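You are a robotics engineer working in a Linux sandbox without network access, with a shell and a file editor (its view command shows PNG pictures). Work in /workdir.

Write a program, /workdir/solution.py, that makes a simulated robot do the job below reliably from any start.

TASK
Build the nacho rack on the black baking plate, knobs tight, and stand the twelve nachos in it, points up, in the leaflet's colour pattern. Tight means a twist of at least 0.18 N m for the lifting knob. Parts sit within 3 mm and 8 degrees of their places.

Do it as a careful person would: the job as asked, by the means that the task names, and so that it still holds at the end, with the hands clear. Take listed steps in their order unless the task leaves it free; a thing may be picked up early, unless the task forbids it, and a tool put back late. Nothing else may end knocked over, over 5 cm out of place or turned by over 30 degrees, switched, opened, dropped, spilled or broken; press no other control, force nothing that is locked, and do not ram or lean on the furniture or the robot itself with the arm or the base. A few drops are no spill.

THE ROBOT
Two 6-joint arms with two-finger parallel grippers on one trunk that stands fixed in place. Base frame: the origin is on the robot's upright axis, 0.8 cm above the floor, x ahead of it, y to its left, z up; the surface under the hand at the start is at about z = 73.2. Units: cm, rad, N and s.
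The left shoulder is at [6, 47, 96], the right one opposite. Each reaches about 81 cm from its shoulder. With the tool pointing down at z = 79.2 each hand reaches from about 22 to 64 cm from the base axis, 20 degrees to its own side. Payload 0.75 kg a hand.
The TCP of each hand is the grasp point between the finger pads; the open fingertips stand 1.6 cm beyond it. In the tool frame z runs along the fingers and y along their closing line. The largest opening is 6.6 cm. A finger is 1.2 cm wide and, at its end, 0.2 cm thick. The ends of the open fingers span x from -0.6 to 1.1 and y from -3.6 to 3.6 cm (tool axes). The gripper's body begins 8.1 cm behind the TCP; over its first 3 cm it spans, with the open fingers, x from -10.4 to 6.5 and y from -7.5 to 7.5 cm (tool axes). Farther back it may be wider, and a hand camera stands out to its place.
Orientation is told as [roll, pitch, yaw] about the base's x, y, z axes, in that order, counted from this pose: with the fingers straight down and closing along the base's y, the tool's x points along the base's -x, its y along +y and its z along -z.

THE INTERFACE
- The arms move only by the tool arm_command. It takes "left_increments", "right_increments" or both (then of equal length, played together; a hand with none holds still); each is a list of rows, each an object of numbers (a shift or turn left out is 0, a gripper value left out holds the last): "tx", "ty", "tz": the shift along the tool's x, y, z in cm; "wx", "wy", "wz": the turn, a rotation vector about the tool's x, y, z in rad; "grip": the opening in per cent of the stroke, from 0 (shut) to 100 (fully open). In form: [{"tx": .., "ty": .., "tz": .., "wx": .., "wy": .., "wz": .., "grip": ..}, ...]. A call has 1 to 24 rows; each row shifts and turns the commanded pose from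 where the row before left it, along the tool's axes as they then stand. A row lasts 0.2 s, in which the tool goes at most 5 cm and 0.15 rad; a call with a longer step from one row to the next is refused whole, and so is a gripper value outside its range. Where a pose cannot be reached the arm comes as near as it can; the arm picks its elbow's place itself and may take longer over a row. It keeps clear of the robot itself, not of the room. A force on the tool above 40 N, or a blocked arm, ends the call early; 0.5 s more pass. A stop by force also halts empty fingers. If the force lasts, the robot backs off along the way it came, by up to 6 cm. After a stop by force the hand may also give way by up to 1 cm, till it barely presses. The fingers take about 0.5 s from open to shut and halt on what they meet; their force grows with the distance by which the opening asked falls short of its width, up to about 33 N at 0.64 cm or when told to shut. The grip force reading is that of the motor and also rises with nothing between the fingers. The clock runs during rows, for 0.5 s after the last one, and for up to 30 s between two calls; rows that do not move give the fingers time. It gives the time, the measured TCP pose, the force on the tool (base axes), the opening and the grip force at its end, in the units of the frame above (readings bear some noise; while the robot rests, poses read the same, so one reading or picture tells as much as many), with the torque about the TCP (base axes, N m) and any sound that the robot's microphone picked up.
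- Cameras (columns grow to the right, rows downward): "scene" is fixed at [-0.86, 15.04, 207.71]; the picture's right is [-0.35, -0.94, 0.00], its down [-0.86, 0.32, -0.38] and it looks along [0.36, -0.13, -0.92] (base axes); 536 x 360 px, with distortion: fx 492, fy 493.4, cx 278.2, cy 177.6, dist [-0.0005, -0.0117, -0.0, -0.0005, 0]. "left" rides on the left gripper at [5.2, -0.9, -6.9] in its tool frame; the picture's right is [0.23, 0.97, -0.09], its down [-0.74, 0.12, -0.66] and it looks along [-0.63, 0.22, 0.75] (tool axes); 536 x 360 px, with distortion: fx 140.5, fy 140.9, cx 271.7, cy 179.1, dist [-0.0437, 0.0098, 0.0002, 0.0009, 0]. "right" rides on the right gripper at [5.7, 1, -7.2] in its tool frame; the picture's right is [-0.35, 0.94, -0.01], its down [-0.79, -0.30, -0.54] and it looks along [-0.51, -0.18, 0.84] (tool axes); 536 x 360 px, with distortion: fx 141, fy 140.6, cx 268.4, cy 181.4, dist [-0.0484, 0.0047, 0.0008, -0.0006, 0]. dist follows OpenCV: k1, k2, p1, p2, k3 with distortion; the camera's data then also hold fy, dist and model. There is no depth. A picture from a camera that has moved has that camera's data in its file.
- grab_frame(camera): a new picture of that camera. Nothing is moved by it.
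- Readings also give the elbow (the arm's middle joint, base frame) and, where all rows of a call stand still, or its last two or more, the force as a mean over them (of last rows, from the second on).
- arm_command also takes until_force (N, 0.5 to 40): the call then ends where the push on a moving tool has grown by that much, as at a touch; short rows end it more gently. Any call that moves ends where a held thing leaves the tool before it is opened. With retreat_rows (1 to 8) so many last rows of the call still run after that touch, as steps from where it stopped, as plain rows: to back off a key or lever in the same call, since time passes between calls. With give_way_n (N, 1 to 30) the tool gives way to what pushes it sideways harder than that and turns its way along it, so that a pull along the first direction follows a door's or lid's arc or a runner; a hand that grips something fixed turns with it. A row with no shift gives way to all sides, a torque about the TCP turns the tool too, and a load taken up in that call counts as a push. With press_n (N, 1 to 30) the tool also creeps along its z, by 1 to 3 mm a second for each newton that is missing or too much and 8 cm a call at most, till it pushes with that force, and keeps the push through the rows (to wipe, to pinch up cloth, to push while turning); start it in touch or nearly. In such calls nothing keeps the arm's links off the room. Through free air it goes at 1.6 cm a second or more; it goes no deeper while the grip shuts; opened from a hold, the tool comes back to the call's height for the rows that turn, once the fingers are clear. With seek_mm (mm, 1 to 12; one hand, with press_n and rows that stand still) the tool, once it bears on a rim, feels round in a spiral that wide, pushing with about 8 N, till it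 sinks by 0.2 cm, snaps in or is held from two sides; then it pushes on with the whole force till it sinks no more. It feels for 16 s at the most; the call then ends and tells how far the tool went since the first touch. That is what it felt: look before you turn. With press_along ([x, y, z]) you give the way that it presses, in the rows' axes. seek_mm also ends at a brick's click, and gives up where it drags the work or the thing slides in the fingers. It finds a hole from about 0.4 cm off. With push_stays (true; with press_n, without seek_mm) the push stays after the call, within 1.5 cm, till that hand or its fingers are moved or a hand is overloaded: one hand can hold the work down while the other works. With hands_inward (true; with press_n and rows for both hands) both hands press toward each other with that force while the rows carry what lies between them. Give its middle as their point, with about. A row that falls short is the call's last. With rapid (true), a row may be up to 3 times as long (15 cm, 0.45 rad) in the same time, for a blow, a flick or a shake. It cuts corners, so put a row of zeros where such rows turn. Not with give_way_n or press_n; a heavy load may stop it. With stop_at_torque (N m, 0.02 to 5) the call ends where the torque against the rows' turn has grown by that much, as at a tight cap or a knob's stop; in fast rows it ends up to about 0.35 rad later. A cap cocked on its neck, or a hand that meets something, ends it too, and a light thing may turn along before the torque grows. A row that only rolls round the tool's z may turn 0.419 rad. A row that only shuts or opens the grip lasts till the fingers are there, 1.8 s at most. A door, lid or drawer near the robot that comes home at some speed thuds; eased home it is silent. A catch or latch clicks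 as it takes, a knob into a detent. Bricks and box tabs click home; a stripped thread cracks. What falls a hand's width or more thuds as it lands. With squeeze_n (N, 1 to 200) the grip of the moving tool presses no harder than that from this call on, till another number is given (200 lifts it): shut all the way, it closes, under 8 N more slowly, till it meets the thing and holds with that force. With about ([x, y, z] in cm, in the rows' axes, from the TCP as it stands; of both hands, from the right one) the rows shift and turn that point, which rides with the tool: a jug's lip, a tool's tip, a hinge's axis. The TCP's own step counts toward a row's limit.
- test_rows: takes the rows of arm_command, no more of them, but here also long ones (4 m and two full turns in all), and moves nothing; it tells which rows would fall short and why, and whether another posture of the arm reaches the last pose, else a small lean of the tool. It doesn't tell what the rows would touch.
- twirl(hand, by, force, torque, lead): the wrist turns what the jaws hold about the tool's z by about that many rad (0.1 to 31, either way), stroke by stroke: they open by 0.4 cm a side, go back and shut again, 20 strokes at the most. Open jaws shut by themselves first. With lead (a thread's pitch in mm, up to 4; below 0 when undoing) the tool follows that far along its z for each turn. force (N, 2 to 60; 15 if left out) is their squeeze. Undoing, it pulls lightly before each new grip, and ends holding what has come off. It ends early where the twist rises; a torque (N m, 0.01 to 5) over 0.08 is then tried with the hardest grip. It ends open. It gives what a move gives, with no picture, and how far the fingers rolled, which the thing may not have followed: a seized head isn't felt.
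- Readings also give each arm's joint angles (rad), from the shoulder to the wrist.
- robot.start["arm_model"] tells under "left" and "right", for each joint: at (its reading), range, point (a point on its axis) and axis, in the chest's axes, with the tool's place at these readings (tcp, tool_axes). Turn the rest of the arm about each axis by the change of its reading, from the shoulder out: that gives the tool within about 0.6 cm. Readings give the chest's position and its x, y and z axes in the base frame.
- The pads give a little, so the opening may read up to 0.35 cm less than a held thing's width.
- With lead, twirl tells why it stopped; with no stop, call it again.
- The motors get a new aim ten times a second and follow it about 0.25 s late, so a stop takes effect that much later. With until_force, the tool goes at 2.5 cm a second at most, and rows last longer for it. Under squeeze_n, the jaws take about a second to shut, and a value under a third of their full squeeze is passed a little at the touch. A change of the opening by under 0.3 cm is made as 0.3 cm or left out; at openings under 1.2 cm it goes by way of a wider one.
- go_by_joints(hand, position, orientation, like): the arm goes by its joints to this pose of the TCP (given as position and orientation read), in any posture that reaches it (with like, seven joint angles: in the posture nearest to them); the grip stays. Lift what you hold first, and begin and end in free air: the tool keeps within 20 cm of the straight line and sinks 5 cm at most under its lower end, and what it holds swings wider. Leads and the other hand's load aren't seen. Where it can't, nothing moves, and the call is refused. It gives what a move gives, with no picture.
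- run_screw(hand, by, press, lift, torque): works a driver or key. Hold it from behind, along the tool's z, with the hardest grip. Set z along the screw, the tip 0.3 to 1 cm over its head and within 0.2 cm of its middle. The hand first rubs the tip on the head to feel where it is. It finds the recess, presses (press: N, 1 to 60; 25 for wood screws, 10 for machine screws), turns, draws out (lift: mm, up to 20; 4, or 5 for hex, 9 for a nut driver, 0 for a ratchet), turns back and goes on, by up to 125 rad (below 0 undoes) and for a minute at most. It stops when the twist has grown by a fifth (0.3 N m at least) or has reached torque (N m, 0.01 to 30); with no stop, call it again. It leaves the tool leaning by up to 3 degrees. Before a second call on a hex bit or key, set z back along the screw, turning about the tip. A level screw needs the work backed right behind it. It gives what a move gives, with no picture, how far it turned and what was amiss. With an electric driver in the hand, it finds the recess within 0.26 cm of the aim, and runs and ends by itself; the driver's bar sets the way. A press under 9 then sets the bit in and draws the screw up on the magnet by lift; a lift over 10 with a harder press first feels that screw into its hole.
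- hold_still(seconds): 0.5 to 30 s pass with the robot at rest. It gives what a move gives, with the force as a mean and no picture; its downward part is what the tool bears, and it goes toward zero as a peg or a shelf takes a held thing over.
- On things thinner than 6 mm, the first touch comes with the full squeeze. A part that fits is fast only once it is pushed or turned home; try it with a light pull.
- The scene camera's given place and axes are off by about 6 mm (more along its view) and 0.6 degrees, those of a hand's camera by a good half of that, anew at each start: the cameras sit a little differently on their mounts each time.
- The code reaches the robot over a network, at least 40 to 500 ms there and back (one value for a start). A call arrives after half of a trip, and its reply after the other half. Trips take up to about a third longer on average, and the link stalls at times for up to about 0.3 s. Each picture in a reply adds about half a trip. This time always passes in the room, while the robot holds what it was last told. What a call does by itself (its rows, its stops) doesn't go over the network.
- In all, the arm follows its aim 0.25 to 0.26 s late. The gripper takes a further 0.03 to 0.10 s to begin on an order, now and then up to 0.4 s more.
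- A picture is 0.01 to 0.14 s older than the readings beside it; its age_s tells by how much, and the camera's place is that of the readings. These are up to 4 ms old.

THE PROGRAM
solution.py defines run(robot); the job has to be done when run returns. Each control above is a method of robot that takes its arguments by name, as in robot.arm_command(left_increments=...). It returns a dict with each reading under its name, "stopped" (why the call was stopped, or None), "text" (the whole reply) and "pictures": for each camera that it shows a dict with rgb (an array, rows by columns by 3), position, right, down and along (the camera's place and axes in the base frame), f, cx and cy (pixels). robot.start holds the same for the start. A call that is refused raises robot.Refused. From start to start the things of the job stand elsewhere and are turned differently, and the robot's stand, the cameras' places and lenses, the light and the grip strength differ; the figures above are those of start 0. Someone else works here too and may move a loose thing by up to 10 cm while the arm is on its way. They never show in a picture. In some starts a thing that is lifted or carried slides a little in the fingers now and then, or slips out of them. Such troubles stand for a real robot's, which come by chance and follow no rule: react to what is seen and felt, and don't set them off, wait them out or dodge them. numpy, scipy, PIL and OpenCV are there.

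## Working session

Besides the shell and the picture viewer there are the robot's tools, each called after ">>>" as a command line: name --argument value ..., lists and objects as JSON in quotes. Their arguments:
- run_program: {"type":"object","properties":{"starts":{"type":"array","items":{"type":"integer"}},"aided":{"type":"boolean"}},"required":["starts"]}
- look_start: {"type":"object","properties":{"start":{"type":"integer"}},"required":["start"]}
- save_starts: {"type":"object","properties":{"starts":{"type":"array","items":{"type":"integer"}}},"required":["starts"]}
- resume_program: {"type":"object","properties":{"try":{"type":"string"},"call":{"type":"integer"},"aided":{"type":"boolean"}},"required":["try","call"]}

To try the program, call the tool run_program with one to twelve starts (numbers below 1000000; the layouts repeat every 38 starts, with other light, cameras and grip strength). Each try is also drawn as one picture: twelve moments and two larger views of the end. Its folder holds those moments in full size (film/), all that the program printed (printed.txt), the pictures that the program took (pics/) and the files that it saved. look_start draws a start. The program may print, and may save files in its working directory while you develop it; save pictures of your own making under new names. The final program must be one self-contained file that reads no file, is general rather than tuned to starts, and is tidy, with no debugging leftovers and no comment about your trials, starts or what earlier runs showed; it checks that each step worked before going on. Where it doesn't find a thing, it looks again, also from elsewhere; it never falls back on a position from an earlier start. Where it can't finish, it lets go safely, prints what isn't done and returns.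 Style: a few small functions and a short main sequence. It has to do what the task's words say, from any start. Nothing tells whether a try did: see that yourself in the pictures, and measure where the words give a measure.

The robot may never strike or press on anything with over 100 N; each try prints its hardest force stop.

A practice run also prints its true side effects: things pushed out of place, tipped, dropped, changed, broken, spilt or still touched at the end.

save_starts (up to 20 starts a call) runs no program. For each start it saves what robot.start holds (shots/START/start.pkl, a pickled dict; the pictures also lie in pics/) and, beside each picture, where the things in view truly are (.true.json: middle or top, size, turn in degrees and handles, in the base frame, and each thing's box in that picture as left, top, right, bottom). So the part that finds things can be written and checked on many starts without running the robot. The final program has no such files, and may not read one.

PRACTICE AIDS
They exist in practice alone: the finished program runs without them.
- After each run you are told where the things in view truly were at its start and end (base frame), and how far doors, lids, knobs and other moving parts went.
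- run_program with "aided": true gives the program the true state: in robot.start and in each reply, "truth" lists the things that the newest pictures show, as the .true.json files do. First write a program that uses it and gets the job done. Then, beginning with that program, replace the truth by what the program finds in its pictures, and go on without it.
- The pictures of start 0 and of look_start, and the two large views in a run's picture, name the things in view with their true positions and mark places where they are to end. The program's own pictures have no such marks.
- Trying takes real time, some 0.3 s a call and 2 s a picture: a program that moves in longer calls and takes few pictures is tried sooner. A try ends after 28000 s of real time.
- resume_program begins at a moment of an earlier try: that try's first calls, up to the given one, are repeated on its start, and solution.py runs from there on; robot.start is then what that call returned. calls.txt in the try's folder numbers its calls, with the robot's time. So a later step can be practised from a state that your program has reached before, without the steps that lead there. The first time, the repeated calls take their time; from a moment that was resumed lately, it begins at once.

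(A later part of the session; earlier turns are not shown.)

>>> run_program --starts '[0]' --aided true

```text
start 0: the program ran to its end; ended at 42 s after 36 calls; force stops 0; side effects: none; picture: runs/003_start0/film.png
truly, at the start (base frame, cm): baking plate middle [51.2, 2.1, 75.2], turned -100.0 degrees; slotted rail middle [34.1, 12.5, 74.0], turned -96.0 degrees; slotted rail middle [31.7, -15.1, 74.0], turned -92.0 degrees; slotted rail middle [64.8, 18.0, 74.0], turned -84.0 degrees; slotted rail middle [38.0, -7.4, 74.0], turned -105.0 degrees; clamp bar middle [44.4, 38.2, 73.6], turned -114.0 degrees; clamp bar middle [32.5, -35.2, 73.6], turned -2.0 degrees; spinach nacho middle [50.4, 28.8, 75.7], turned 74.0 degrees; spinach nacho middle [49.2, -24.4, 75.3], turned 41.0 degrees; spinach nacho middle [56.3, -31.3, 75.7], turned 50.0 degrees; spinach nacho middle [57.8, -23.8, 75.7], turned 50.0 degrees; beetroot nacho middle [53.5, -29.0, 75.7], turned 50.0 degrees; beetroot nacho middle [60.6, -26.2, 75.7], turned -130.0 degrees; beetroot nacho middle [53.9, 27.8, 75.7], turned 75.0 degrees; beetroot nacho middle [48.5, 22.4, 75.7], turned 74.0 degrees; corn nacho middle [55.7, 20.3, 75.7], turned -106.0 degrees
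truly, at the end (base frame, cm): baking plate middle [51.2, 2.1, 75.2], turned -100.0 degrees; slotted rail middle [34.1, 12.5, 74.0], turned -96.0 degrees; slotted rail middle [31.7, -15.1, 74.0], turned -92.0 degrees; slotted rail middle [64.8, 18.0, 74.0], turned -84.0 degrees; slotted rail middle [38.0, -7.4, 74.0], turned -105.0 degrees; clamp bar middle [44.4, 38.2, 73.6], turned -114.0 degrees; clamp bar middle [32.5, -35.2, 73.6], turned -2.0 degrees; spinach nacho middle [50.4, 28.8, 75.7], turned 74.0 degrees; spinach nacho middle [49.2, -24.4, 75.3], turned 41.0 degrees; spinach nacho middle [56.3, -31.3, 75.7], turned 50.0 degrees; spinach nacho middle [57.8, -23.8, 75.7], turned 50.0 degrees; beetroot nacho middle [53.5, -29.0, 75.7], turned 50.0 degrees; beetroot nacho middle [60.6, -26.2, 75.7], turned -130.0 degrees; beetroot nacho middle [53.9, 27.8, 75.7], turned 75.0 degrees; beetroot nacho middle [48.5, 22.4, 75.7], turned 74.0 degrees; corn nacho middle [55.7, 20.3, 75.7], turned -106.0 degrees
 'text': 'left hand would fall short: row 1 (row 1: the arm is stretched; short by 26.5 cm and 0.0 rad; no clear posture reaches the last pose from here)', 'left hand would fall short': 'row 1 (row 1: the arm is stretched; short by 26.5 cm and 0.0 rad; no clear posture reaches the last pose from here)', 'truth': [{'name': 'baking plate', 'centre': [51.2, 2.1, 75.2], 'size': [21.4, 14.5, 4.0], 'yaw': -100.0, 'tilt': 0, 'foot_top_z': [73.2, 77.2]}, {'name': 'slotted rail', 'centre': [34.1, 12.5, 74.0], 'size': [20.1, 1.7, 1.5], 'yaw': -96.0, 'tilt': 0, 'foot_top_z': [73.2, 74.7]}, {'name': 'slotted rail', 'centre': [31.7, -15.1, 74.0], 'size': [20.1, 1.7, 1.5], 'yaw': -92.0, 'tilt': 0, 'foot_top_z': [73.2, 74.7]}, {'name': 'slotted rail', 'centre': [64.8, 18.0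, 74.0], 'size': [20.1, 1.7, 1.5], 'yaw': -84.0, 'tilt': 0, 'foot_top_z': [73.2, 74.7]}, {'name': 'slotted rail', 'centre': [38.0, -7.4, 74.0], 'size': [20.1, 1.7, 1.5], 'yaw': -105.0, 'tilt': 0, 'foot_top_z': [73.2, 74.7]}, {'name': 'clamp bar', 'centre': [44.4, 38.2, 73.6], 'size': [1.7, 12.7, 0.7], 'yaw': -114.0, 'tilt': 0, 'foot_top_z': [73.2, 74.0]}, {'name': 'clamp bar', 'centre': [32.5, -35.2, 73.6], 'size': [1.7, 12.7, 0.7], 'yaw': -2.0, 'tilt': 0, 'foot_top_z': [73.2, 74.0]}, {'name': 'spinach nacho', 'centre': [50.4, 28.8, 75.7], 'size': [4.7, 4.1, 0.2], 'yaw': 74.0, 'tilt': 90, 'foot_top_z': [73.7, 77.8]}, {'name': 'spinach nacho', 'centre': [49.2, -24.4, 75.3], 'size': [4.7, 4.1, 0.2], 'yaw': 41.0, 'tilt': 90, 'foot_top_z': [73.2, 77.4]}, {'name': 'spinach nacho', 'centre': [56.3, -31.3, 75.7], 'size': [4.7, 4.1, 0.2], 'yaw': 50.0, 'tilt': 90, 'foot_top_z': [73.7, 77.8]}, {'name': 'spinach nacho', 'centre': [57.8, -23.8, 75.7], 'size': [4.7, 4.1, 0.2], 'yaw': 50.0, 'tilt': 90, 'foot_top_z': [73.7, 77.8]}, {'name': 'beetroot nacho', 'centre': [53.5, -29.0, 75.7], 'size': [4.7, 4.1, 0.2], 'yaw': 50.0, 'tilt': 90, 'foot_top_z': [73.7, 77.8]}, {'name': 'beetroot nacho', 'centre': [60.6, -26.2, 75.7], 'size': [4.7, 4.1, 0.2], 'yaw': -130.0, 'tilt': 90, 'foot_top_z': [73.7, 77.8]}, {'name': 'beetroot nacho', 'centre': [53.9, 27.8, 75.7], 'size': [4.7, 4.1, 0.2], 'yaw': 75.0, 'tilt': 90, 'foot_top_z': [73.7, 77.8]}, {'name': 'beetroot nacho', 'centre': [48.5, 22.4, 75.7], 'size': [4.7, 4.1, 0.2], 'yaw': 74.0, 'tilt': 90, 'foot_top_z': [73.7, 77.8]}, {'name': 'corn nacho', 'centre': [55.7, 20.3, 75.7], 'size': [4.7, 4.1, 0.2], 'yaw': -106.0, 'tilt': 90, 'foot_top_z': [73.7, 77.8]}], 'pictures': {}}
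```

```bash
cd /workdir; ls runs/003_start0 runs/003_start0/pics runs/003_start0/film; cut -c1-330 runs/003_start0/printed.txt; head -5 runs/003_start0/calls.txt | cut -c1-300
```

```text
runs/003_start0:
calls.txt
film
film.png
log.pkl
pics
printed.txt
solution.py

runs/003_start0/film:
00_0s.png
01_6s.png
02_11s.png
03_11s.png
04_17s.png
05_24s.png
06_29s.png
07_35s.png
08_41s.png
09_41s.png
10_41s.png
11_42s.png

runs/003_start0/pics:
000_left.json
000_left.png
000_right.json
000_right.png
000_scene.json
000_scene.png
004_left.json
004_left.png
021_left.json
021_left.png
023_left.json
023_left.png
025_left.json
025_left.png
028_left.json
028_left.png
030_left.json
030_left.png
033_left.json
033_left.png
035_left.json
035_left.png
039_right.json
039_right.png
042_scene.json
042_scene.png
left cmd [36. 20. 92.] err [ 0.1  -0.05 -0.54] [0.51 0.57 0.23] F [4.9, -3.2, -0.9] t 1.4 real 0.7 None <class 'dict'> []
time_s: 1.4
left_position: [36.1, 19.95, 91.46]
left_orientation: [0.009, 0.01, 0.004]
left_ft_force: [4.9, -3.2, -0.9]
left_moment: [0.07, 0.03, -0.02]
left_width: 6.61
left_gripper_force: 0.0
left_joint angles: [0.731, 0.253, 0.0, 1.733, 0.0, 1.169, 0.735]
left_elbow: [15.9, 38.11, 123.48]
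right_position: [39.78, -25.3, 104.86]
right_orientation: [-0.008, 0.012, 0.004]
right_ft_force: [-0.1, -0.3, -1.1]
right_moment: [-0.05, -0.07, -0.04]
right_width: 6.61
right_gripper_force: 0.1
right_joint angles: [0.571, 0.154, 0.0, 1.414, 0.0, 1.59, 0.567]
right_elbow: [14.79, -41.3, 124.71]
left joints allow a turn about the tool's z of: [3.665, -2.269]
chest position: [0.01, 0.01, 95.99]
chest axes: [[1.0, 0.0, 0.0], [0.0, 1.0, 0.0], [0.0, 0.0, 1.0]]
dict_keys(['stopped', 'text', 'time_s', 'left_position', 'left_orientation', 'left_ft_force', 'left_moment', 'left_width', 'left_gripper_force', 'left_joint angles', 'left_elbow', 'right_position', 'right_orientation', 'right_ft_force', 'right_moment', 'right_width', 'right_gripper_force', 'right_joint angles', 'right_elbow', "l
left cmd [36. 20. 92.] err [ 0.07 -0.03 -0.57] [0.51 0.46 0.23] F [4.7, -4.9, -1.1] t 2.4 real 0.5 None <class 'dict'> []
left cmd [36. 20. 92.] err [ 0.07 -0.03 -0.57] [0.51 0.46 0.23] F [4.8, -4.3, 0.2] t 3.3 real 0.4 None <class 'dict'> []
pic left real 0.5 ['stopped', 'text', 'taken', 'truth', 'pictures']
taken
[{'name': 'baking plate', 'centre': [51.2, 2.1, 75.2], 'size': [21.4, 14.5, 4.0], 'yaw': -100.0, 'tilt': 0, 'foot_top_z': [73.2, 77.2]}, {'name': 'slotted rail', 'centre': [34.1, 12.5, 74.0], 'size': [20.1, 1.7, 1.5], 'yaw': -96.0, 'tilt': 0, 'foot_top_z': [73.2, 74.7]}, {'name': 'slotted rail', 'centre': [31.7, -15.1, 74.0], 's
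left cmd [36.2 20.  92. ] err [-0.11 -0.05 -0.57] [0.4  0.46 0.11] F [3.8, -3.3, -0.3] t 4.6 real 0.4 None <class 'dict'> []
left cmd [36.4 20.  92. ] err [-0.25  0.02 -0.58] [ 0.4   0.52 -0.  ] F [0.0, -0.1, -1.9] t 5.5 real 0.4 None <class 'dict'> []
left cmd [36.6 20.  92. ] err [-0.29  0.07 -0.44] [ 0.29  0.4  -0.  ] F [-2.3, 1.7, -2.6] t 6.5 real 0.5 None <class 'dict'> []
left cmd [36.8 20.  92. ] err [-0.32  0.01 -0.26] [ 0.23  0.17 -0.  ] F [-3.5, 1.9, -2.9] t 7.4 real 0.4 None <class 'dict'> []
left cmd [37. 20. 92.] err [-0.28  0.02 -0.06] [0.   0.11 0.  ] F [-3.2, 2.4, -1.7] t 8.3 real 0.4 None <class 'dict'> []
left cmd [37.2 20.  92. ] err [-0.23  0.03  0.15] [-0.23 -0.11 -0.  ] F [-3.9, 2.8, -1.3] t 9.2 real 0.4 None <class 'dict'> []
left cmd [37. 20. 92.] err [-0.05  0.04  0.15] [-0.11 -0.11 -0.  ] F [-2.0, 2.5, -0.5] t 10.2 real 0.4 None <class 'dict'> []
left cmd [36.8 20.  92. ] err [ 0.1  -0.01  0.17] [-0.11 -0.11  0.11] F [0.4, -0.8, 0.8] t 11.1 real 0.4 None <class 'dict'> []
left cmd [36.6 20.  92. ] err [0.14 0.02 0.01] [ 0.11  0.11 -0.  ] F [3.9, -3.1, 0.7] t 12.1 real 0.6 None <class 'dict'> []
left cmd [36.4 20.  92. ] err [ 0.25  0.09 -0.11] [ 0.23  0.29 -0.  ] F [4.7, -3.3, 0.1] t 13.0 real 0.4 None <class 'dict'> []
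left cmd [36.2 20.  92. ] err [ 0.1  -0.01 -0.34] [ 0.4   0.52 -0.  ] F [5.4, -4.8, -0.1] t 13.9 real 0.4 None <class 'dict'> []
left cmd [36. 20. 92.] err [ 0.1   0.01 -0.36] [ 0.52  0.52 -0.  ] F [5.0, -4.5, -0.6] t 14.8 real 0.4 None <class 'dict'> []
left cmd [44.  8. 86.] err [-0.15  0.28 -0.08] [0.34 0.35 0.42] F [-4.4, 4.3, -0.2] t 16.7 real 0.9 None <class 'dict'> []
pic left real 0.7 ['stopped', 'text', 'taken', 'truth', 'pictures']
[{'name': 'baking plate', 'centre': [51.2, 2.1, 75.2], 'size': [21.4, 14.5, 4.0], 'yaw': -100.0, 'tilt': 0, 'foot_top_z': [73.2, 77.2]}, {'name': 'slotted rail', 'centre': [34.1, 12.5, 74.0], 'size': [20.1, 1.7, 1.5], 'yaw': -96.0, 'tilt': 0, 'foot_top_z': [73.2, 74.7]}, {'name': 'slotted rail', 'centre': [31.7, -15.1, 74.0], 's
left cmd [48. 12. 82.] err [0.39 0.   0.52] [-0.46 -0.14  0.38] F [0.9, 0.5, 1.8] t 18.2 real 0.6 None <class 'dict'> []
pic left real 0.5 ['stopped', 'text', 'taken', 'truth', 'pictures']
[{'name': 'baking plate', 'centre': [51.2, 2.1, 75.2], 'size': [21.4, 14.5, 4.0], 'yaw': -100.0, 'tilt': 0, 'foot_top_z': [73.2, 77.2]}, {'name': 'slotted rail', 'centre': [34.1, 12.5, 74.0], 'size': [20.1, 1.7, 1.5], 'yaw': -96.0, 'tilt': 0, 'foot_top_z': [73.2, 74.7]}, {'name': 'slotted rail', 'centre': [31.7, -15.1, 74.0], 's
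left cmd [48. 12. 82.] err [-0.19  0.03  0.26] [-0.24 -0.24 -0.05] F [-5.9, 4.7, 0.6] t 20.7 real 1.0 None <class 'dict'> []
pic left real 0.6 ['stopped', 'text', 'taken', 'truth', 'pictures']
left cmd [48. 26. 84.] err [ 0.01 -0.01 -0.73] [-0.4   0.69 -0.28] F [6.4, -2.7, -2.8] t 24.3 real 1.5 None <class 'dict'> []
pic left real 0.8 ['stopped', 'text', 'taken', 'truth', 'pictures']
[{'name': 'baking plate', 'centre': [51.2, 2.1, 75.2], 'size': [21.4, 14.5, 4.0], 'yaw': -100.0, 'tilt': 0, 'foot_top_z': [73.2, 77.2]}, {'name': 'slotted rail', 'centre': [34.1, 12.5, 74.0], 'size': [20.1, 1.7, 1.5], 'yaw': -96.0, 'tilt': 0, 'foot_top_z': [73.2, 74.7]}, {'name': 'slotted rail', 'centre': [31.7, -15.1, 74.0], 's
left cmd [40. 30. 82.] err [-0.13  0.04 -0.63] [-0.06  0.8   0.11] F [4.1, -3.4, -2.5] t 25.9 real 0.7 None <class 'dict'> []
pic left real 0.5 ['stopped', 'text', 'taken', 'truth', 'pictures']
[{'name': 'baking plate', 'centre': [51.2, 2.1, 75.2], 'size': [21.4, 14.5, 4.0], 'yaw': -100.0, 'tilt': 0, 'foot_top_z': [73.2, 77.2]}, {'name': 'slotted rail', 'centre': [34.1, 12.5, 74.0], 'size': [20.1, 1.7, 1.5], 'yaw': -96.0, 'tilt': 0, 'foot_top_z': [73.2, 74.7]}, {'name': 'slotted rail', 'centre': [31.7, -15.1, 74.0], 's
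left cmd [34.  12.5 81. ] err [0.16 0.08 0.32] [-0.3  -0.08  0.37] F [-3.5, 3.8, 0.1] t 29.4 real 1.4 None <class 'dict'> []
pic left real 0.6 ['stopped', 'text', 'taken', 'truth', 'pictures']
left cmd [55. 15. 95.] err [-0.13  0.26  0.41] [-0.33  0.43 -0.19] F [-4.4, 3.8, -1.3] t 32.4 real 1.1 None <class 'dict'> []
pic left real 0.5 ['stopped', 'text', 'taken', 'truth', 'pictures']
left cmd [ 25.  35. 100.] err [ 0.05 -0.24  0.15] [-0.77 -0.53  0.31] F [2.7, -2.1, 1.1] t 35.4 real 1.2 None <class 'dict'> []
right cmd [48. -8. 82.] err [-0.15 -0.53  0.17] [-0.55  0.31 -0.4 ] F [-5.4, -4.0, 1.0] t 37.7 real 1.2 None <class 'dict'> []
pic right real 0.5 ['stopped', 'text', 'taken', 'truth', 'pictures']
right cmd [ 25. -35. 100.] err [ 0.04  0.34 -0.24] [ 0.57 -0.57 -0.19] F [2.6, 3.5, 0.8] t 40.9 real 1.3 None <class 'dict'> []
pic scene real 0.7 ['stopped', 'text', 'taken', 'truth', 'pictures']
{'stopped': None, 'text': 'left hand would fall short: row 1 (row 1: the arm is stretched; short by 26.5 cm and 0.0 rad; no clear posture reaches the last pose from here)', 'left hand would fall short': 'row 1 (row 1: the arm is stretched; short by 26.5 cm and 0.0 rad; no clear posture reaches the last pose from here)', 'truth':
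1 1.4 s arm_command
2 2.4 s arm_command
3 3.3 s arm_command
4 3.5 s grab_frame
5 4.6 s arm_command
```

```bash
cd /workdir; cat > mont.py <<'E'
import cv2, numpy as np, sys
def mont(files,out='v/a.png',cols=3,f=1.0):
    ims=[]
    for p in files:
        im=cv2.imread(p) if isinstance(p,str) else p
        im=cv2.resize(im,None,fx=f,fy=f,interpolation=cv2.INTER_CUBIC if f>=1 else cv2.INTER_AREA)
        if isinstance(p,str): cv2.putText(im,p.split('/')[-1][:-4],(3,14),0,0.5,(0,255,255),1)
        ims.append(im)
    while len(ims)%cols: ims.append(np.zeros_like(ims[0]))
    cv2.imwrite(out,np.vstack([np.hstack(ims[i:i+cols]) for i in range(0,len(ims),cols)]))
if __name__=='__main__':
    mont(sys.argv[4:],sys.argv[1],int(sys.argv[2]),float(sys.argv[3]))
E
cd runs/003_start0/pics; python3 /workdir/mont.py /workdir/v/a.png 2 1.5 021_left.png 023_left.png 025_left.png 028_left.png 033_left.png 039_right.png
```

```text
(no output)
```

View /workdir/v/a.png

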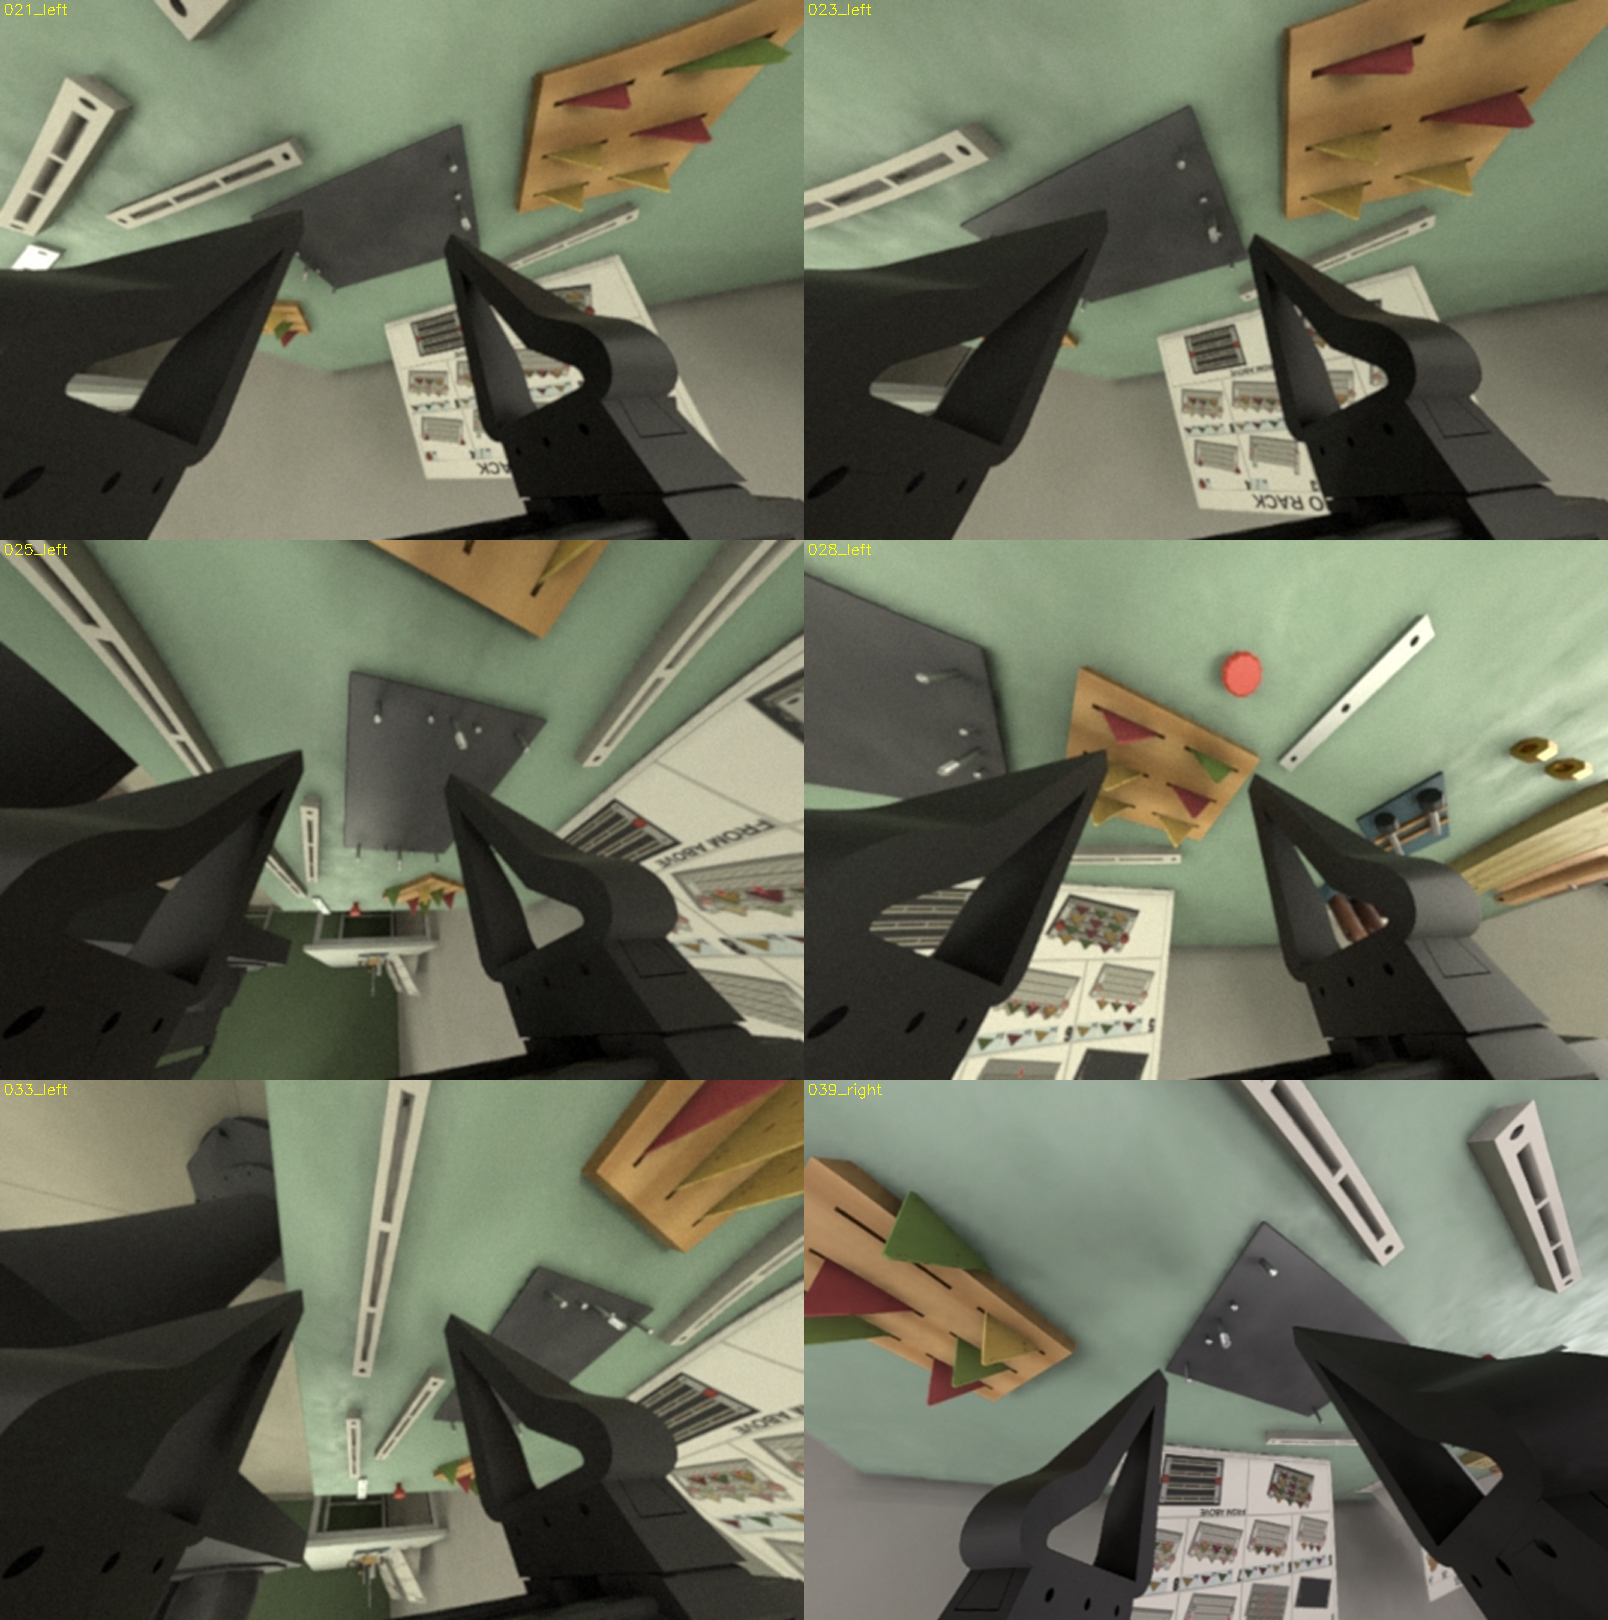

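```bash
cd /workdir; mkdir -p exp; cat > exp/base.py <<'E'
import numpy as np, pickle, time
from scipy.spatial.transform import Rotation as Ro
R0=np.diag([-1.,1,-1])
np.set_printoptions(precision=2,suppress=True,linewidth=200)
SG={'left':-1,'right':1}
def Rz(a): c,s=np.cos(a),np.sin(a); return np.array([[c,-s,0],[s,c,0],[0,0,1]])
def Ry(a): c,s=np.cos(a),np.sin(a); return np.array([[c,0,s],[0,1,0],[-s,0,c]])
def shoulder(h): return np.array([6,-47*SG[h],96.])
def joints(s,h):
    q=np.array(s[h+'_joint angles'])[[0,1,3,4,5,6]]; q[[0,3,5]]*=SG[h]; return q
def fk(h,q):
    A=Rz(q[0])@Ry(q[1]); B=A@Ry(q[2]); C=B@Rz(q[3])@Ry(q[4])@Rz(q[5])
    return shoulder(h)+A@[5.955,0,30]+B@[0,0,30]+C@[0,0,19.97],C
def ik(h,p,R):
    w=p-R[:,2]*19.97-shoulder(h); az=np.arctan2(w[1],w[0]); r=np.hypot(w[0],w[1]); d=np.linalg.norm(w)
    a=np.hypot(5.955,30); b=30; off=np.arctan2(5.955,30)
    if d>a+b: return None
    q1=np.arctan2(r,w[2])-np.arccos((a*a+d*d-b*b)/(2*a*d))-off
    q2=np.pi-np.arccos((a*a+b*b-d*d)/(2*a*b))+off
    M=(Rz(az)@Ry(q1+q2)).T@R
    return np.array([az,q1,q2,np.arctan2(M[1,2],M[0,2]),np.arccos(M[2,2]),np.arctan2(M[2,1],-M[2,0])])
def reach(h,p,R): return np.linalg.norm(p-R[:,2]*19.97-shoulder(h))
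def pose(s,h): return np.array(s[h+'_position'],float), Ro.from_euler('xyz',s[h+'_orientation']).as_matrix()@R0
def down(yaw,pitch=0,roll=0): return Ro.from_euler('yxz',[pitch,roll,yaw],degrees=True).as_matrix()@R0
class Rig:
    def __init__(s,robot):
        s.r=robot; s.st=robot.start; s.cmd={h:pose(s.st,h) for h in SG}; s.log=[]; s.pics=[]
    def move(s,h,p=None,R=None,grip=None,still=0,step=4.0,say=False,**kw):
        p0,Ra=s.cmd[h]; p=p0 if p is None else np.array(p,float); R=Ra if R is None else R
        qa,qb=ik(h,p0,Ra),ik(h,p,R)
        if qb is None: print('unreachable',h,p); return s.st
        w=Ro.from_matrix(Ra.T@R).as_rotvec()
        if abs(qa[5]-qb[5])>2.0:
            pm,Rm=fk(h,(qa+qb)/2); s.move(h,pm,Rm); return s.move(h,p,R,grip,still,step,say,**kw)
        n=max(1,int(np.ceil(max(np.linalg.norm(p-p0)/step,np.linalg.norm(w)/0.14))))
        rows=[];Rc=Ra
        for i in range(n):
            t=Rc.T@(p-p0)/n
            r=dict(zip(['tx','ty','tz','wx','wy','wz'],map(float,np.r_[t,w/n])))
            if grip is not None: r['grip']=grip
            rows.append(r); Rc=Rc@Ro.from_rotvec(w/n).as_matrix()
        rows+=[{'tx':0.0}]*still
        for k in range(0,len(rows),24): r=s.r.arm_command(**{h+'_increments':rows[k:k+24]},**kw)
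        s.cmd[h]=(p,R); s.st=r
        q,Q=pose(r,h)
        s.log.append(dict(h=h,cmd=(p,R),r={k:v for k,v in r.items() if k not in('truth','text')}))
        if say or r['stopped']: print(h,'cmd',p,'err',q-p,'F',r[h+'_ft_force'],'w',r[h+'_width'],r[h+'_gripper_force'],'t',r['time_s'],r['stopped'])
        return r
    def pic(s,c,tag=''):
        r=s.r.grab_frame(camera=c)
        s.pics.append(dict(cam=c,tag=tag,pic=r['pictures'][c],truth=r.get('truth'),st={k:v for k,v in s.st.items() if k not in('truth','text','pictures')},cmd=dict(s.cmd)))
        return r
    def save(s): pickle.dump(dict(log=s.log,pics=s.pics),open('log.pkl','wb'))
E
cat exp/base.py > solution.py; cat >> solution.py <<'E'
def run(robot):
    g=Rig(robot); T=robot.start['truth']; rng=np.random.default_rng(1)
    for h in SG: print(fk(h,joints(g.st,h))[0]-pose(g.st,h)[0], ik(h,*pose(g.st,h))-joints(g.st,h))
    pl=[t for t in T if t['name']=='baking plate'][0]; z=pl['foot_top_z'][0]
    for h in SG: g.move(h,[25,-SG[h]*45,100],down(0))
    g.pic('scene')
    for h in SG:
        n=0
        while n<30:
            p=np.array([rng.uniform(30,54),-SG[h]*rng.uniform(-4,34),z+rng.uniform(10,16)])
            R=down(SG[h]*rng.uniform(-70,130),rng.uniform(-20,15),rng.uniform(-15,15))
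            if reach(h,p,R)>59.5: continue
            g.move(h,p,R,grip=[100,100,50,0][n%4],still=2); g.pic(h); n+=1
        g.move(h,[40,-SG[h]*8,z+12],down(SG[h]*90,-10),grip=100)
        q=ik(h,*g.cmd[h])
        for k in range(30):
            g.move(h,*fk(h,q+rng.normal(0,0.015,6)))
        g.move(h,[25,-SG[h]*45,100],down(0))
    g.save()
E
```

```text
(no output)
```

>>> run_program --starts '[11,21,19]' --aided true

```text
start 11: the program ran to its end; ended at 341 s after 197 calls; force stops 0; side effects: none; picture: runs/004_start11/film.png
truly, at the start (base frame, cm): baking plate middle [46.4, 6.7, 76.1], turned -102.0 degrees; slotted rail middle [26.0, 19.6, 74.7], turned -109.0 degrees; slotted rail middle [22.2, -4.1, 74.7], turned -96.0 degrees; slotted rail middle [34.5, 23.2, 74.7], turned 95.0 degrees; slotted rail middle [32.4, -5.3, 74.7], turned 82.0 degrees; clamp bar middle [27.1, 48.3, 74.3], turned -179.0 degrees; clamp bar middle [29.5, -18.7, 74.3], turned 83.0 degrees; spinach nacho middle [46.2, 35.0, 76.7], turned 112.0 degrees; spinach nacho middle [50.0, 36.6, 76.7], turned 112.0 degrees; spinach nacho middle [53.8, 38.1, 76.7], turned 112.0 degrees; spinach nacho middle [46.4, 26.8, 76.2], turned 97.0 degrees; beetroot nacho middle [50.2, -20.0, 76.7], turned 72.0 degrees; beetroot nacho middle [46.4, -18.6, 76.7], turned -110.0 degrees; beetroot nacho middle [56.5, -14.3, 76.7], turned -109.0 degrees; beetroot nacho middle [54.1, -21.3, 76.7], turned -109.0 degrees; corn nacho middle [52.8, 29.8, 76.7], turned 111.0 degrees
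truly, at the end (base frame, cm): baking plate middle [46.4, 6.7, 76.1], turned -102.0 degrees; slotted rail middle [26.0, 19.6, 74.7], turned -109.0 degrees; slotted rail middle [22.2, -4.1, 74.7], turned -96.0 degrees; slotted rail middle [34.5, 23.2, 74.7], turned 95.0 degrees; slotted rail middle [32.4, -5.3, 74.7], turned 82.0 degrees; clamp bar middle [27.1, 48.3, 74.3], turned -179.0 degrees; clamp bar middle [29.5, -18.7, 74.3], turned 83.0 degrees; spinach nacho middle [50.0, 36.6, 76.7], turned 112.0 degrees; spinach nacho middle [46.4, 26.8, 76.2], turned 97.0 degrees; beetroot nacho middle [50.2, -20.0, 76.7], turned 72.0 degrees; beetroot nacho middle [46.4, -18.6, 76.7], turned -110.0 degrees; beetroot nacho middle [56.5, -14.3, 76.7], turned -109.0 degrees; beetroot nacho middle [54.1, -21.3, 76.7], turned -109.0 degrees; corn nacho middle [56.5, 31.3, 76.7], turned -69.0 degrees; corn nacho middle [52.6, -13.0, 76.7], turned 71.0 degrees; corn nacho middle [48.8, -11.7, 76.7], turned 71.0 degrees
[-0.    0.01 -0.04] [-0. -0. -0.  0.  0. -0.]
[0.02 0.   0.04] [ 0.  0. -0. -0.  0.  0.]

start 21: the program ran to its end; ended at 269 s after 197 calls; force stops 0; side effects: none; picture: runs/004_start21/film.png
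truly, at the start (base frame, cm): baking plate middle [36.3, -2.8, 75.7], turned -91.0 degrees; slotted rail middle [18.8, 10.5, 74.4], turned -87.0 degrees; slotted rail middle [20.3, -15.6, 74.4], turned -86.0 degrees; slotted rail middle [24.1, 8.3, 74.4], turned -90.0 degrees; slotted rail middle [25.7, -18.1, 74.4], turned -90.0 degrees; clamp bar middle [24.7, 33.5, 74.0], turned -102.0 degrees; clamp bar middle [31.7, -23.6, 74.0], turned -157.0 degrees; spinach nacho middle [45.1, 16.1, 76.2], turned 101.0 degrees; spinach nacho middle [36.1, 21.5, 76.2], turned -79.0 degrees; spinach nacho middle [41.3, 15.3, 76.2], turned 101.0 degrees; spinach nacho middle [38.9, -28.3, 76.2], turned 103.0 degrees; beetroot nacho middle [39.9, 22.2, 76.2], turned 101.0 degrees; beetroot nacho middle [42.7, -27.5, 76.2], turned 103.0 degrees; beetroot nacho middle [45.0, -19.8, 76.2], turned -78.0 degrees; beetroot nacho middle [46.5, -26.6, 76.2], turned 102.0 degrees; corn nacho middle [37.4, -21.4, 76.2], turned -78.0 degrees
truly, at the end (base frame, cm): baking plate middle [36.3, -2.8, 75.7], turned -91.0 degrees; slotted rail middle [18.8, 10.5, 74.4], turned -87.0 degrees; slotted rail middle [20.3, -15.6, 74.4], turned -86.0 degrees; slotted rail middle [24.1, 8.3, 74.4], turned -90.0 degrees; slotted rail middle [25.7, -18.1, 74.4], turned -90.0 degrees; clamp bar middle [24.7, 33.5, 74.0], turned -102.0 degrees; clamp bar middle [31.7, -23.6, 74.0], turned -157.0 degrees; spinach nacho middle [45.1, 16.1, 76.2], turned 101.0 degrees; spinach nacho middle [36.1, 21.5, 76.2], turned -79.0 degrees; spinach nacho middle [41.3, 15.3, 76.2], turned 101.0 degrees; spinach nacho middle [38.9, -28.3, 76.2], turned 103.0 degrees; beetroot nacho middle [39.9, 22.2, 76.2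], turned 101.0 degrees; beetroot nacho middle [42.7, -27.5, 76.2], turned 103.0 degrees; beetroot nacho middle [45.0, -19.8, 76.2], turned -78.0 degrees; beetroot nacho middle [46.5, -26.6, 76.2], turned 102.0 degrees; corn nacho middle [37.4, -21.4, 76.2], turned -78.0 degrees
[-0.04 -0.   -0.07] [-0.  0. -0.  0.  0. -0.]
[-0.02 -0.03  0.01] [ 0. -0.  0. -0. -0.  0.]

start 19: the program ran to its end; ended at 346 s after 197 calls; force stops 0; side effects: none; picture: runs/004_start19/film.png
truly, at the start (base frame, cm): baking plate middle [52.1, 4.4, 76.8], turned -73.0 degrees; slotted rail middle [27.4, 12.4, 75.5], turned -84.0 degrees; slotted rail middle [53.1, -32.3, 75.5], turned -176.0 degrees; slotted rail middle [32.0, 15.1, 75.5], turned -81.0 degrees; slotted rail middle [36.8, 16.5, 75.5], turned -83.0 degrees; clamp bar middle [34.3, 39.5, 75.1], turned -88.0 degrees; clamp bar middle [30.5, -27.6, 75.1], turned -173.0 degrees; spinach nacho middle [50.3, 28.4, 77.4], turned 109.0 degrees; spinach nacho middle [56.9, -21.7, 77.4], turned -82.0 degrees; spinach nacho middle [46.6, 27.1, 77.4], turned -71.0 degrees; spinach nacho middle [52.2, -15.2, 77.4], turned 98.0 degrees; beetroot nacho middle [40.6, 32.4, 77.4], turned -70.0 degrees; beetroot nacho middle [58.3, -12.8, 76.9], turned 94.0 degrees; beetroot nacho middle [44.3, 33.7, 77.4], turned -71.0 degrees; beetroot nacho middle [53.0, -22.2, 77.4], turned 97.0 degrees; corn nacho middle [49.2, -22.7, 77.4], turned 97.0 degrees
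truly, at the end (base frame, cm): baking plate middle [52.1, 4.4, 76.8], turned -73.0 degrees; slotted rail middle [27.4, 12.4, 75.5], turned -84.0 degrees; slotted rail middle [53.1, -32.3, 75.5], turned -176.0 degrees; slotted rail middle [32.0, 15.1, 75.5], turned -81.0 degrees; slotted rail middle [36.8, 16.5, 75.5], turned -83.0 degrees; clamp bar middle [34.3, 39.5, 75.1], turned -88.0 degrees; clamp bar middle [30.5, -27.6, 75.1], turned -173.0 degrees; spinach nacho middle [50.3, 28.4, 77.4], turned 109.0 degrees; spinach nacho middle [56.9, -21.7, 77.4], turned -82.0 degrees; spinach nacho middle [46.6, 27.1, 77.4], turned -71.0 degrees; spinach nacho middle [52.2, -15.2, 77.4], turned 98.0 degrees; beetroot nacho middle [40.6, 32.4, 77.4], turned -70.0 degrees; beetroot nacho middle [58.3, -12.8, 76.9], turned 94.0 degrees; beetroot nacho middle [44.3, 33.7, 77.4], turned -71.0 degrees; beetroot nacho middle [53.0, -22.2, 77.4], turned 97.0 degrees; corn nacho middle [49.2, -22.7, 77.4], turned 97.0 degrees
[-0.02  0.03 -0.02] [-0.  0. -0.  0.  0. -0.]
[-0.05  0.01  0.02] [-0.  0. -0. -0. -0.  0.]
```

```bash
ls -la /workdir/runs/*/log.pkl
```

```text
-rw-r--r-- 1 agent agent  5817107 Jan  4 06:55 /workdir/runs/003_start0/log.pkl
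-rw-r--r-- 1 agent agent 35670949 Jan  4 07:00 /workdir/runs/004_start11/log.pkl
-rw-r--r-- 1 agent agent 35671102 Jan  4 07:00 /workdir/runs/004_start19/log.pkl
-rw-r--r-- 1 agent agent 35671102 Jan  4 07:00 /workdir/runs/004_start21/log.pkl
```

```bash
cd /workdir; cat > exp/fric.py <<'E'
import sys; sys.path.insert(0,'exp')
from base import *
for run in ['004_start11','004_start21','004_start19']:
    L=pickle.load(open(f'runs/{run}/log.pkl','rb'))['log']
    for h in SG:
        E=[l for l in L if l['h']==h]
        qc=np.array([ik(h,*l['cmd']) for l in E]); qm=np.array([joints(l['r'],h) for l in E])
        e=(qm-qc)*1000; dq=np.diff(qm,axis=0,prepend=qm[:1])*1000
        sel=slice(-31,-1)
        print(run,h)
        for nm,sel in (('far',slice(1,-32)),('near',slice(-31,-1))):
            print(' ',nm,' | '.join('%5.1f±%.1f %5.1f±%.1f'%(e[sel,j][dq[sel,j]>3].mean(),e[sel,j][dq[sel,j]>3].std(),e[sel,j][dq[sel,j]<-3].mean(),e[sel,j][dq[sel,j]<-3].std()) for j in range(6)))
        if run=='004_start11' and h=='left':
            for k in range(-31,-13): print(np.round(dq[k]).astype(int),np.round(e[k]).astype(int))
E
python3 exp/fric.py
```

```text
004_start11 left
  far  -1.0±3.5   0.8±2.0 |  -4.4±5.8  16.5±8.9 |  -7.8±7.9   6.3±7.7 |   1.5±6.8   5.2±5.5 |  -5.4±6.1   1.4±8.2 |  -5.3±5.0   1.1±4.5
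  near  -1.8±2.7   0.4±3.0 |   3.3±3.4  30.4±2.7 | -18.5±4.8  -4.5±4.7 |   9.8±2.8  14.7±2.9 |  -1.0±3.6   8.6±4.1 | -10.9±5.0  -8.0±5.1
[-14   3 -27  11  -5 -14] [ -3  11  -3  12   5 -15]
[ 15   7   0 -34  17  19] [ -3   4 -16  16  -1 -11]
[-26   5  -1   6   2  -5] [ -2   3 -13   9   6 -10]
[ 28  -7  31  10 -26  14] [  1  32 -20  11   4  -8]
[ -5   0 -10   5  17 -19] [ 5  3  3  8 -5 -6]
[  9   0 -11   4   7   3] [ -2  15   0  10  -1 -11]
[-21   0 -12 -16   2  -8] [ 0 -1  1 10  7 -2]
[12  0 23  0 -7 10] [ -1   9 -16   9  10 -17]
[-40  39 -14   7  15  -3] [ -4   0  -6  13   2 -15]
[ 10  -4   7   4 -10  10] [ -4  33 -22  13   9 -13]
[ 11  -5   1   0 -17 -14] [ -6  31 -11  16   9 -16]
[ 1 -2  0 15 10 12] [ -5  21 -10   9  -4 -11]
[ 2  0 21 -7 -5 -7] [ -5  26 -14  19   2 -12]
[  7 -14 -17  -7  33   4] [ -2  32  -6  11   5 -10]
[ 18  -1 -12  20 -19  -5] [  4   7 -12   5  17  -3]
[-11   0  -7 -14 -21  31] [ 3 23 -2 13 11 -5]
[  0  -4  -4  -6   7 -33] [ -1  27 -14  13  -3  -2]
[-10   0   7  20  24   2] [  1  20 -13  13   0 -16]
004_start11 right
  far   1.1±2.6   2.8±2.5 |  -4.5±4.8  16.5±7.5 |  -5.9±5.8   3.7±8.6 |   2.4±6.7   6.1±5.5 |  -0.9±5.6   2.8±8.0 |  -7.2±4.9   0.5±4.8
  near   1.7±2.4   3.2±2.3 |  -6.8±2.4  23.4±3.9 |  -8.9±4.6   3.2±4.9 |  -6.6±3.0   0.2±2.4 |   4.3±5.4   8.2±4.6 |   0.2±4.0   3.9±3.1
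004_start21 left
  far  -0.6±3.2   2.0±3.5 |  -5.4±5.0  15.2±6.6 |  -3.6±8.6   6.4±8.9 | -10.2±7.2  -6.4±5.4 |  -2.9±5.8  -0.5±6.8 |   1.2±5.9   5.4±5.7
  near  -2.1±2.7  -0.1±2.4 |  -5.0±2.1  22.7±8.7 | -10.3±3.5   3.6±4.1 |  -3.6±2.7   2.7±3.2 |  -3.9±4.0   2.2±3.9 |  -4.7±4.0  -1.8±3.6
004_start21 right
  far  -0.9±4.5   2.7±2.7 |  -2.4±5.0  15.9±7.5 |  -6.6±7.4  -0.3±7.6 |  -8.8±6.3  -5.8±5.5 |   2.6±5.9   6.9±5.5 |  -4.2±4.9   2.5±5.8
  near   2.0±2.0   3.8±1.9 |  -3.3±2.3  26.7±2.6 | -15.3±7.0  -1.7±5.7 | -18.0±2.6 -10.5±2.7 |   5.6±3.3  13.3±6.3 |   7.9±3.2   8.9±3.6
004_start19 left
  far  -0.6±1.8   0.7±2.7 |  -8.4±4.4  10.2±7.0 |   0.1±5.6  10.2±8.1 |  -1.0±7.0   3.0±4.9 |  -5.1±5.3  -3.3±5.2 |  -3.1±4.7   3.7±5.5
  near  -2.7±1.6   0.3±2.4 |  -4.8±1.5  22.1±3.0 |  -8.9±5.3   3.2±3.9 |   5.9±2.9  12.3±2.2 |   0.2±4.6   2.7±3.4 |  -9.2±4.2  -3.7±3.7
004_start19 right
  far   1.4±3.1   2.7±1.4 |  -1.7±6.1  20.1±6.3 |  -9.3±4.9  -1.4±7.7 |   4.4±4.9   8.9±5.8 |   2.8±5.7   6.6±5.7 |  -8.2±4.4  -0.9±4.9
  near   0.3±3.0   2.0±1.9 |   0.1±7.2  22.1±8.3 | -10.3±5.6  -0.7±3.9 |  -2.2±2.6   5.7±2.7 |   6.5±4.1  11.5±3.5 |  -2.8±3.1   0.1±3.8
```

```bash
cd /workdir; cat >> exp/base.py <<'E'
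def hit(P,u,v,z):
    d=P['along']+P['right']*(u-P['cx'])/P['f']+P['down']*(v-P['cy'])/P['fy']
    return P['position']+d*(z-P['position'][2])/d[2]
def goto(g,h,p,R,**kw):
    p=np.array(p,float); g.move(h,p,R,**kw)
    for k in range(2): g.move(h,g.cmd[h][0]+(p-pose(g.st,h)[0]),R,say=k==1)
E
cat exp/base.py > solution.py; cat >> solution.py <<'E'
def run(robot):
    g=Rig(robot); T=robot.start['truth']; rng=np.random.default_rng(1)
    pl=[t for t in T if t['name']=='baking plate'][0]; z=pl['foot_top_z'][0]
    L,R='left','right'
    for h in SG: g.move(h,[25,-SG[h]*45,100],down(0))
    S=g.pic('scene')['pictures']['scene']
    g.move(L,[40,8,z+12],down(-90,-10),grip=100)
    q=ik(L,*g.cmd[L])
    for k in range(6): g.move(L)
    for k in range(30):
        q=q+np.array([1,0,0,1,1,1])*0.001*(1 if k<15 else -1); g.move(L,*fk(L,q))
    for k in range(20):
        q=q+np.array([0,1,1,0,0,0])*0.004*(1 if k<10 else -1); g.move(L,*fk(L,q))
    def show(tag,dy=7):
        g.move(L,g.cmd[L][0]+[0,0,10],say=True); g.pic(L,tag)
        g.move(L,[32,4,z+16],down(-90,-55)); g.pic(L,tag)
        g.move(R,[32,4-dy-8,z+14],down(90,-55))
        g.move(R,[32,4-dy,z+14],down(90,-55)); g.pic(R,tag)
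        g.move(R,[32,4-dy,z+13],down(90,-80)); g.pic(R,tag)
        g.move(R,[32,4-dy-14,z+14],down(90,-55))
    # rail
    r=[t for t in T if t['name']=='slotted rail'][0]; a=np.radians(r['yaw']); c=np.array(r['centre'])-4*np.array([np.cos(a),np.sin(a),0])
    D=down(r['yaw'])
    goto(g,L,[c[0],c[1],z+7],D,grip=55); g.pic(L,'rail')
    goto(g,L,[c[0],c[1],z+4],D); g.pic(L,'rail')
    goto(g,L,[c[0],c[1],z+2.3],D); g.pic(L,'rail')
    g.move(L,grip=0,say=True); g.pic(L,'rail')
    show('rail',14)
    g.move(L,[c[0],c[1],z+12],D); goto(g,L,[c[0],c[1],z+2.5],D); g.move(L,grip=55); g.move(L,[c[0],c[1],z+12],D)
    # knob
    c=hit(S,136,301,z+2.8); D=down(0); print('knob',c)
    goto(g,L,[c[0],c[1],z+7],D,grip=90); print(g.pic(L,'knob')['truth'])
    goto(g,L,[c[0],c[1],z+3.2],D); g.pic(L,'knob')
    g.move(L,grip=0,say=True); g.pic(L,'knob')
    show('knob',6)
    g.move(L,[c[0],c[1],z+12],D); goto(g,L,[c[0],c[1],z+3.3],D); g.move(L,grip=90); g.move(L,[c[0],c[1],z+12],D)
    # nacho
    c=[40.6,32.4]; D=down(-70)
    goto(g,L,[c[0],c[1],z+9],D,grip=40); g.pic(L,'nacho')
    goto(g,L,[c[0],c[1],z+4.6],D); g.pic(L,'nacho')
    g.move(L,grip=0,say=True); g.pic(L,'nacho')
    show('nacho',8)
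    g.move(L,[32,4,z+16],down(0,0,-30)); g.move(R,[32,-5,z+14],down(90,-70)); g.pic(R,'nacho'); g.move(R,[30,-30,z+20],down(90,-30))
    r=[t for t in T if t['name']=='slotted rail'][3]; c=r['centre']; D=down(r['yaw'])
    goto(g,L,[c[0],c[1],z+8],D); g.pic(L,'nacho')
    goto(g,L,[c[0],c[1],z+6.2],D); g.pic(L,'nacho')
    goto(g,L,[c[0],c[1],z+4.8],D); g.pic(L,'nacho')
    g.move(L,grip=40); g.pic(L,'nacho'); g.move(L,[c[0],c[1],z+10],D); g.pic(L,'nacho')
    # plate
    a=np.radians(pl['yaw']); u=np.array([np.cos(a),np.sin(a),0]); n=np.array([-u[1],u[0],0]); c=np.array(pl['centre']); c[2]=z
    for off,al,zz,pt in [(0,-6,7,0),(-4,-7,4,0),(-4,-7,3,-20),(-4,-7,3,-40),(-4,-7,8,-20),(4,-7,8,-20),(4,-7,3,-20),(4,-7,3,-40),(4,-7,8,-20)]:
        goto(g,L,c+u*al+n*off+[0,0,zz],down(pl['yaw'],pt),grip=0); g.pic(L,'plate')
    s=c-9.7*u; D=down(pl['yaw'],-10)
    goto(g,L,s+[0,0,8],D,grip=45); g.pic(L,'plate'); goto(g,L,s+[0,0,3.6],D); g.pic(L,'plate'); g.move(L,grip=0,say=True); g.pic(L,'plate')
    for k in range(5): g.move(L,g.cmd[L][0]+[-0.8,-2,0],step=0.7,say=True)
    g.pic(L,'plate')
    for k in range(3): g.move(L,None,down(pl['yaw']-6*(k+1),-10),say=True)
    g.pic(L,'plate'); g.move(L,grip=45); g.move(L,g.cmd[L][0]+[0,0,12]); g.move(L,[25,45,100],down(0)); g.pic('scene')
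    g.save()
E
```

```text
(no output)
```

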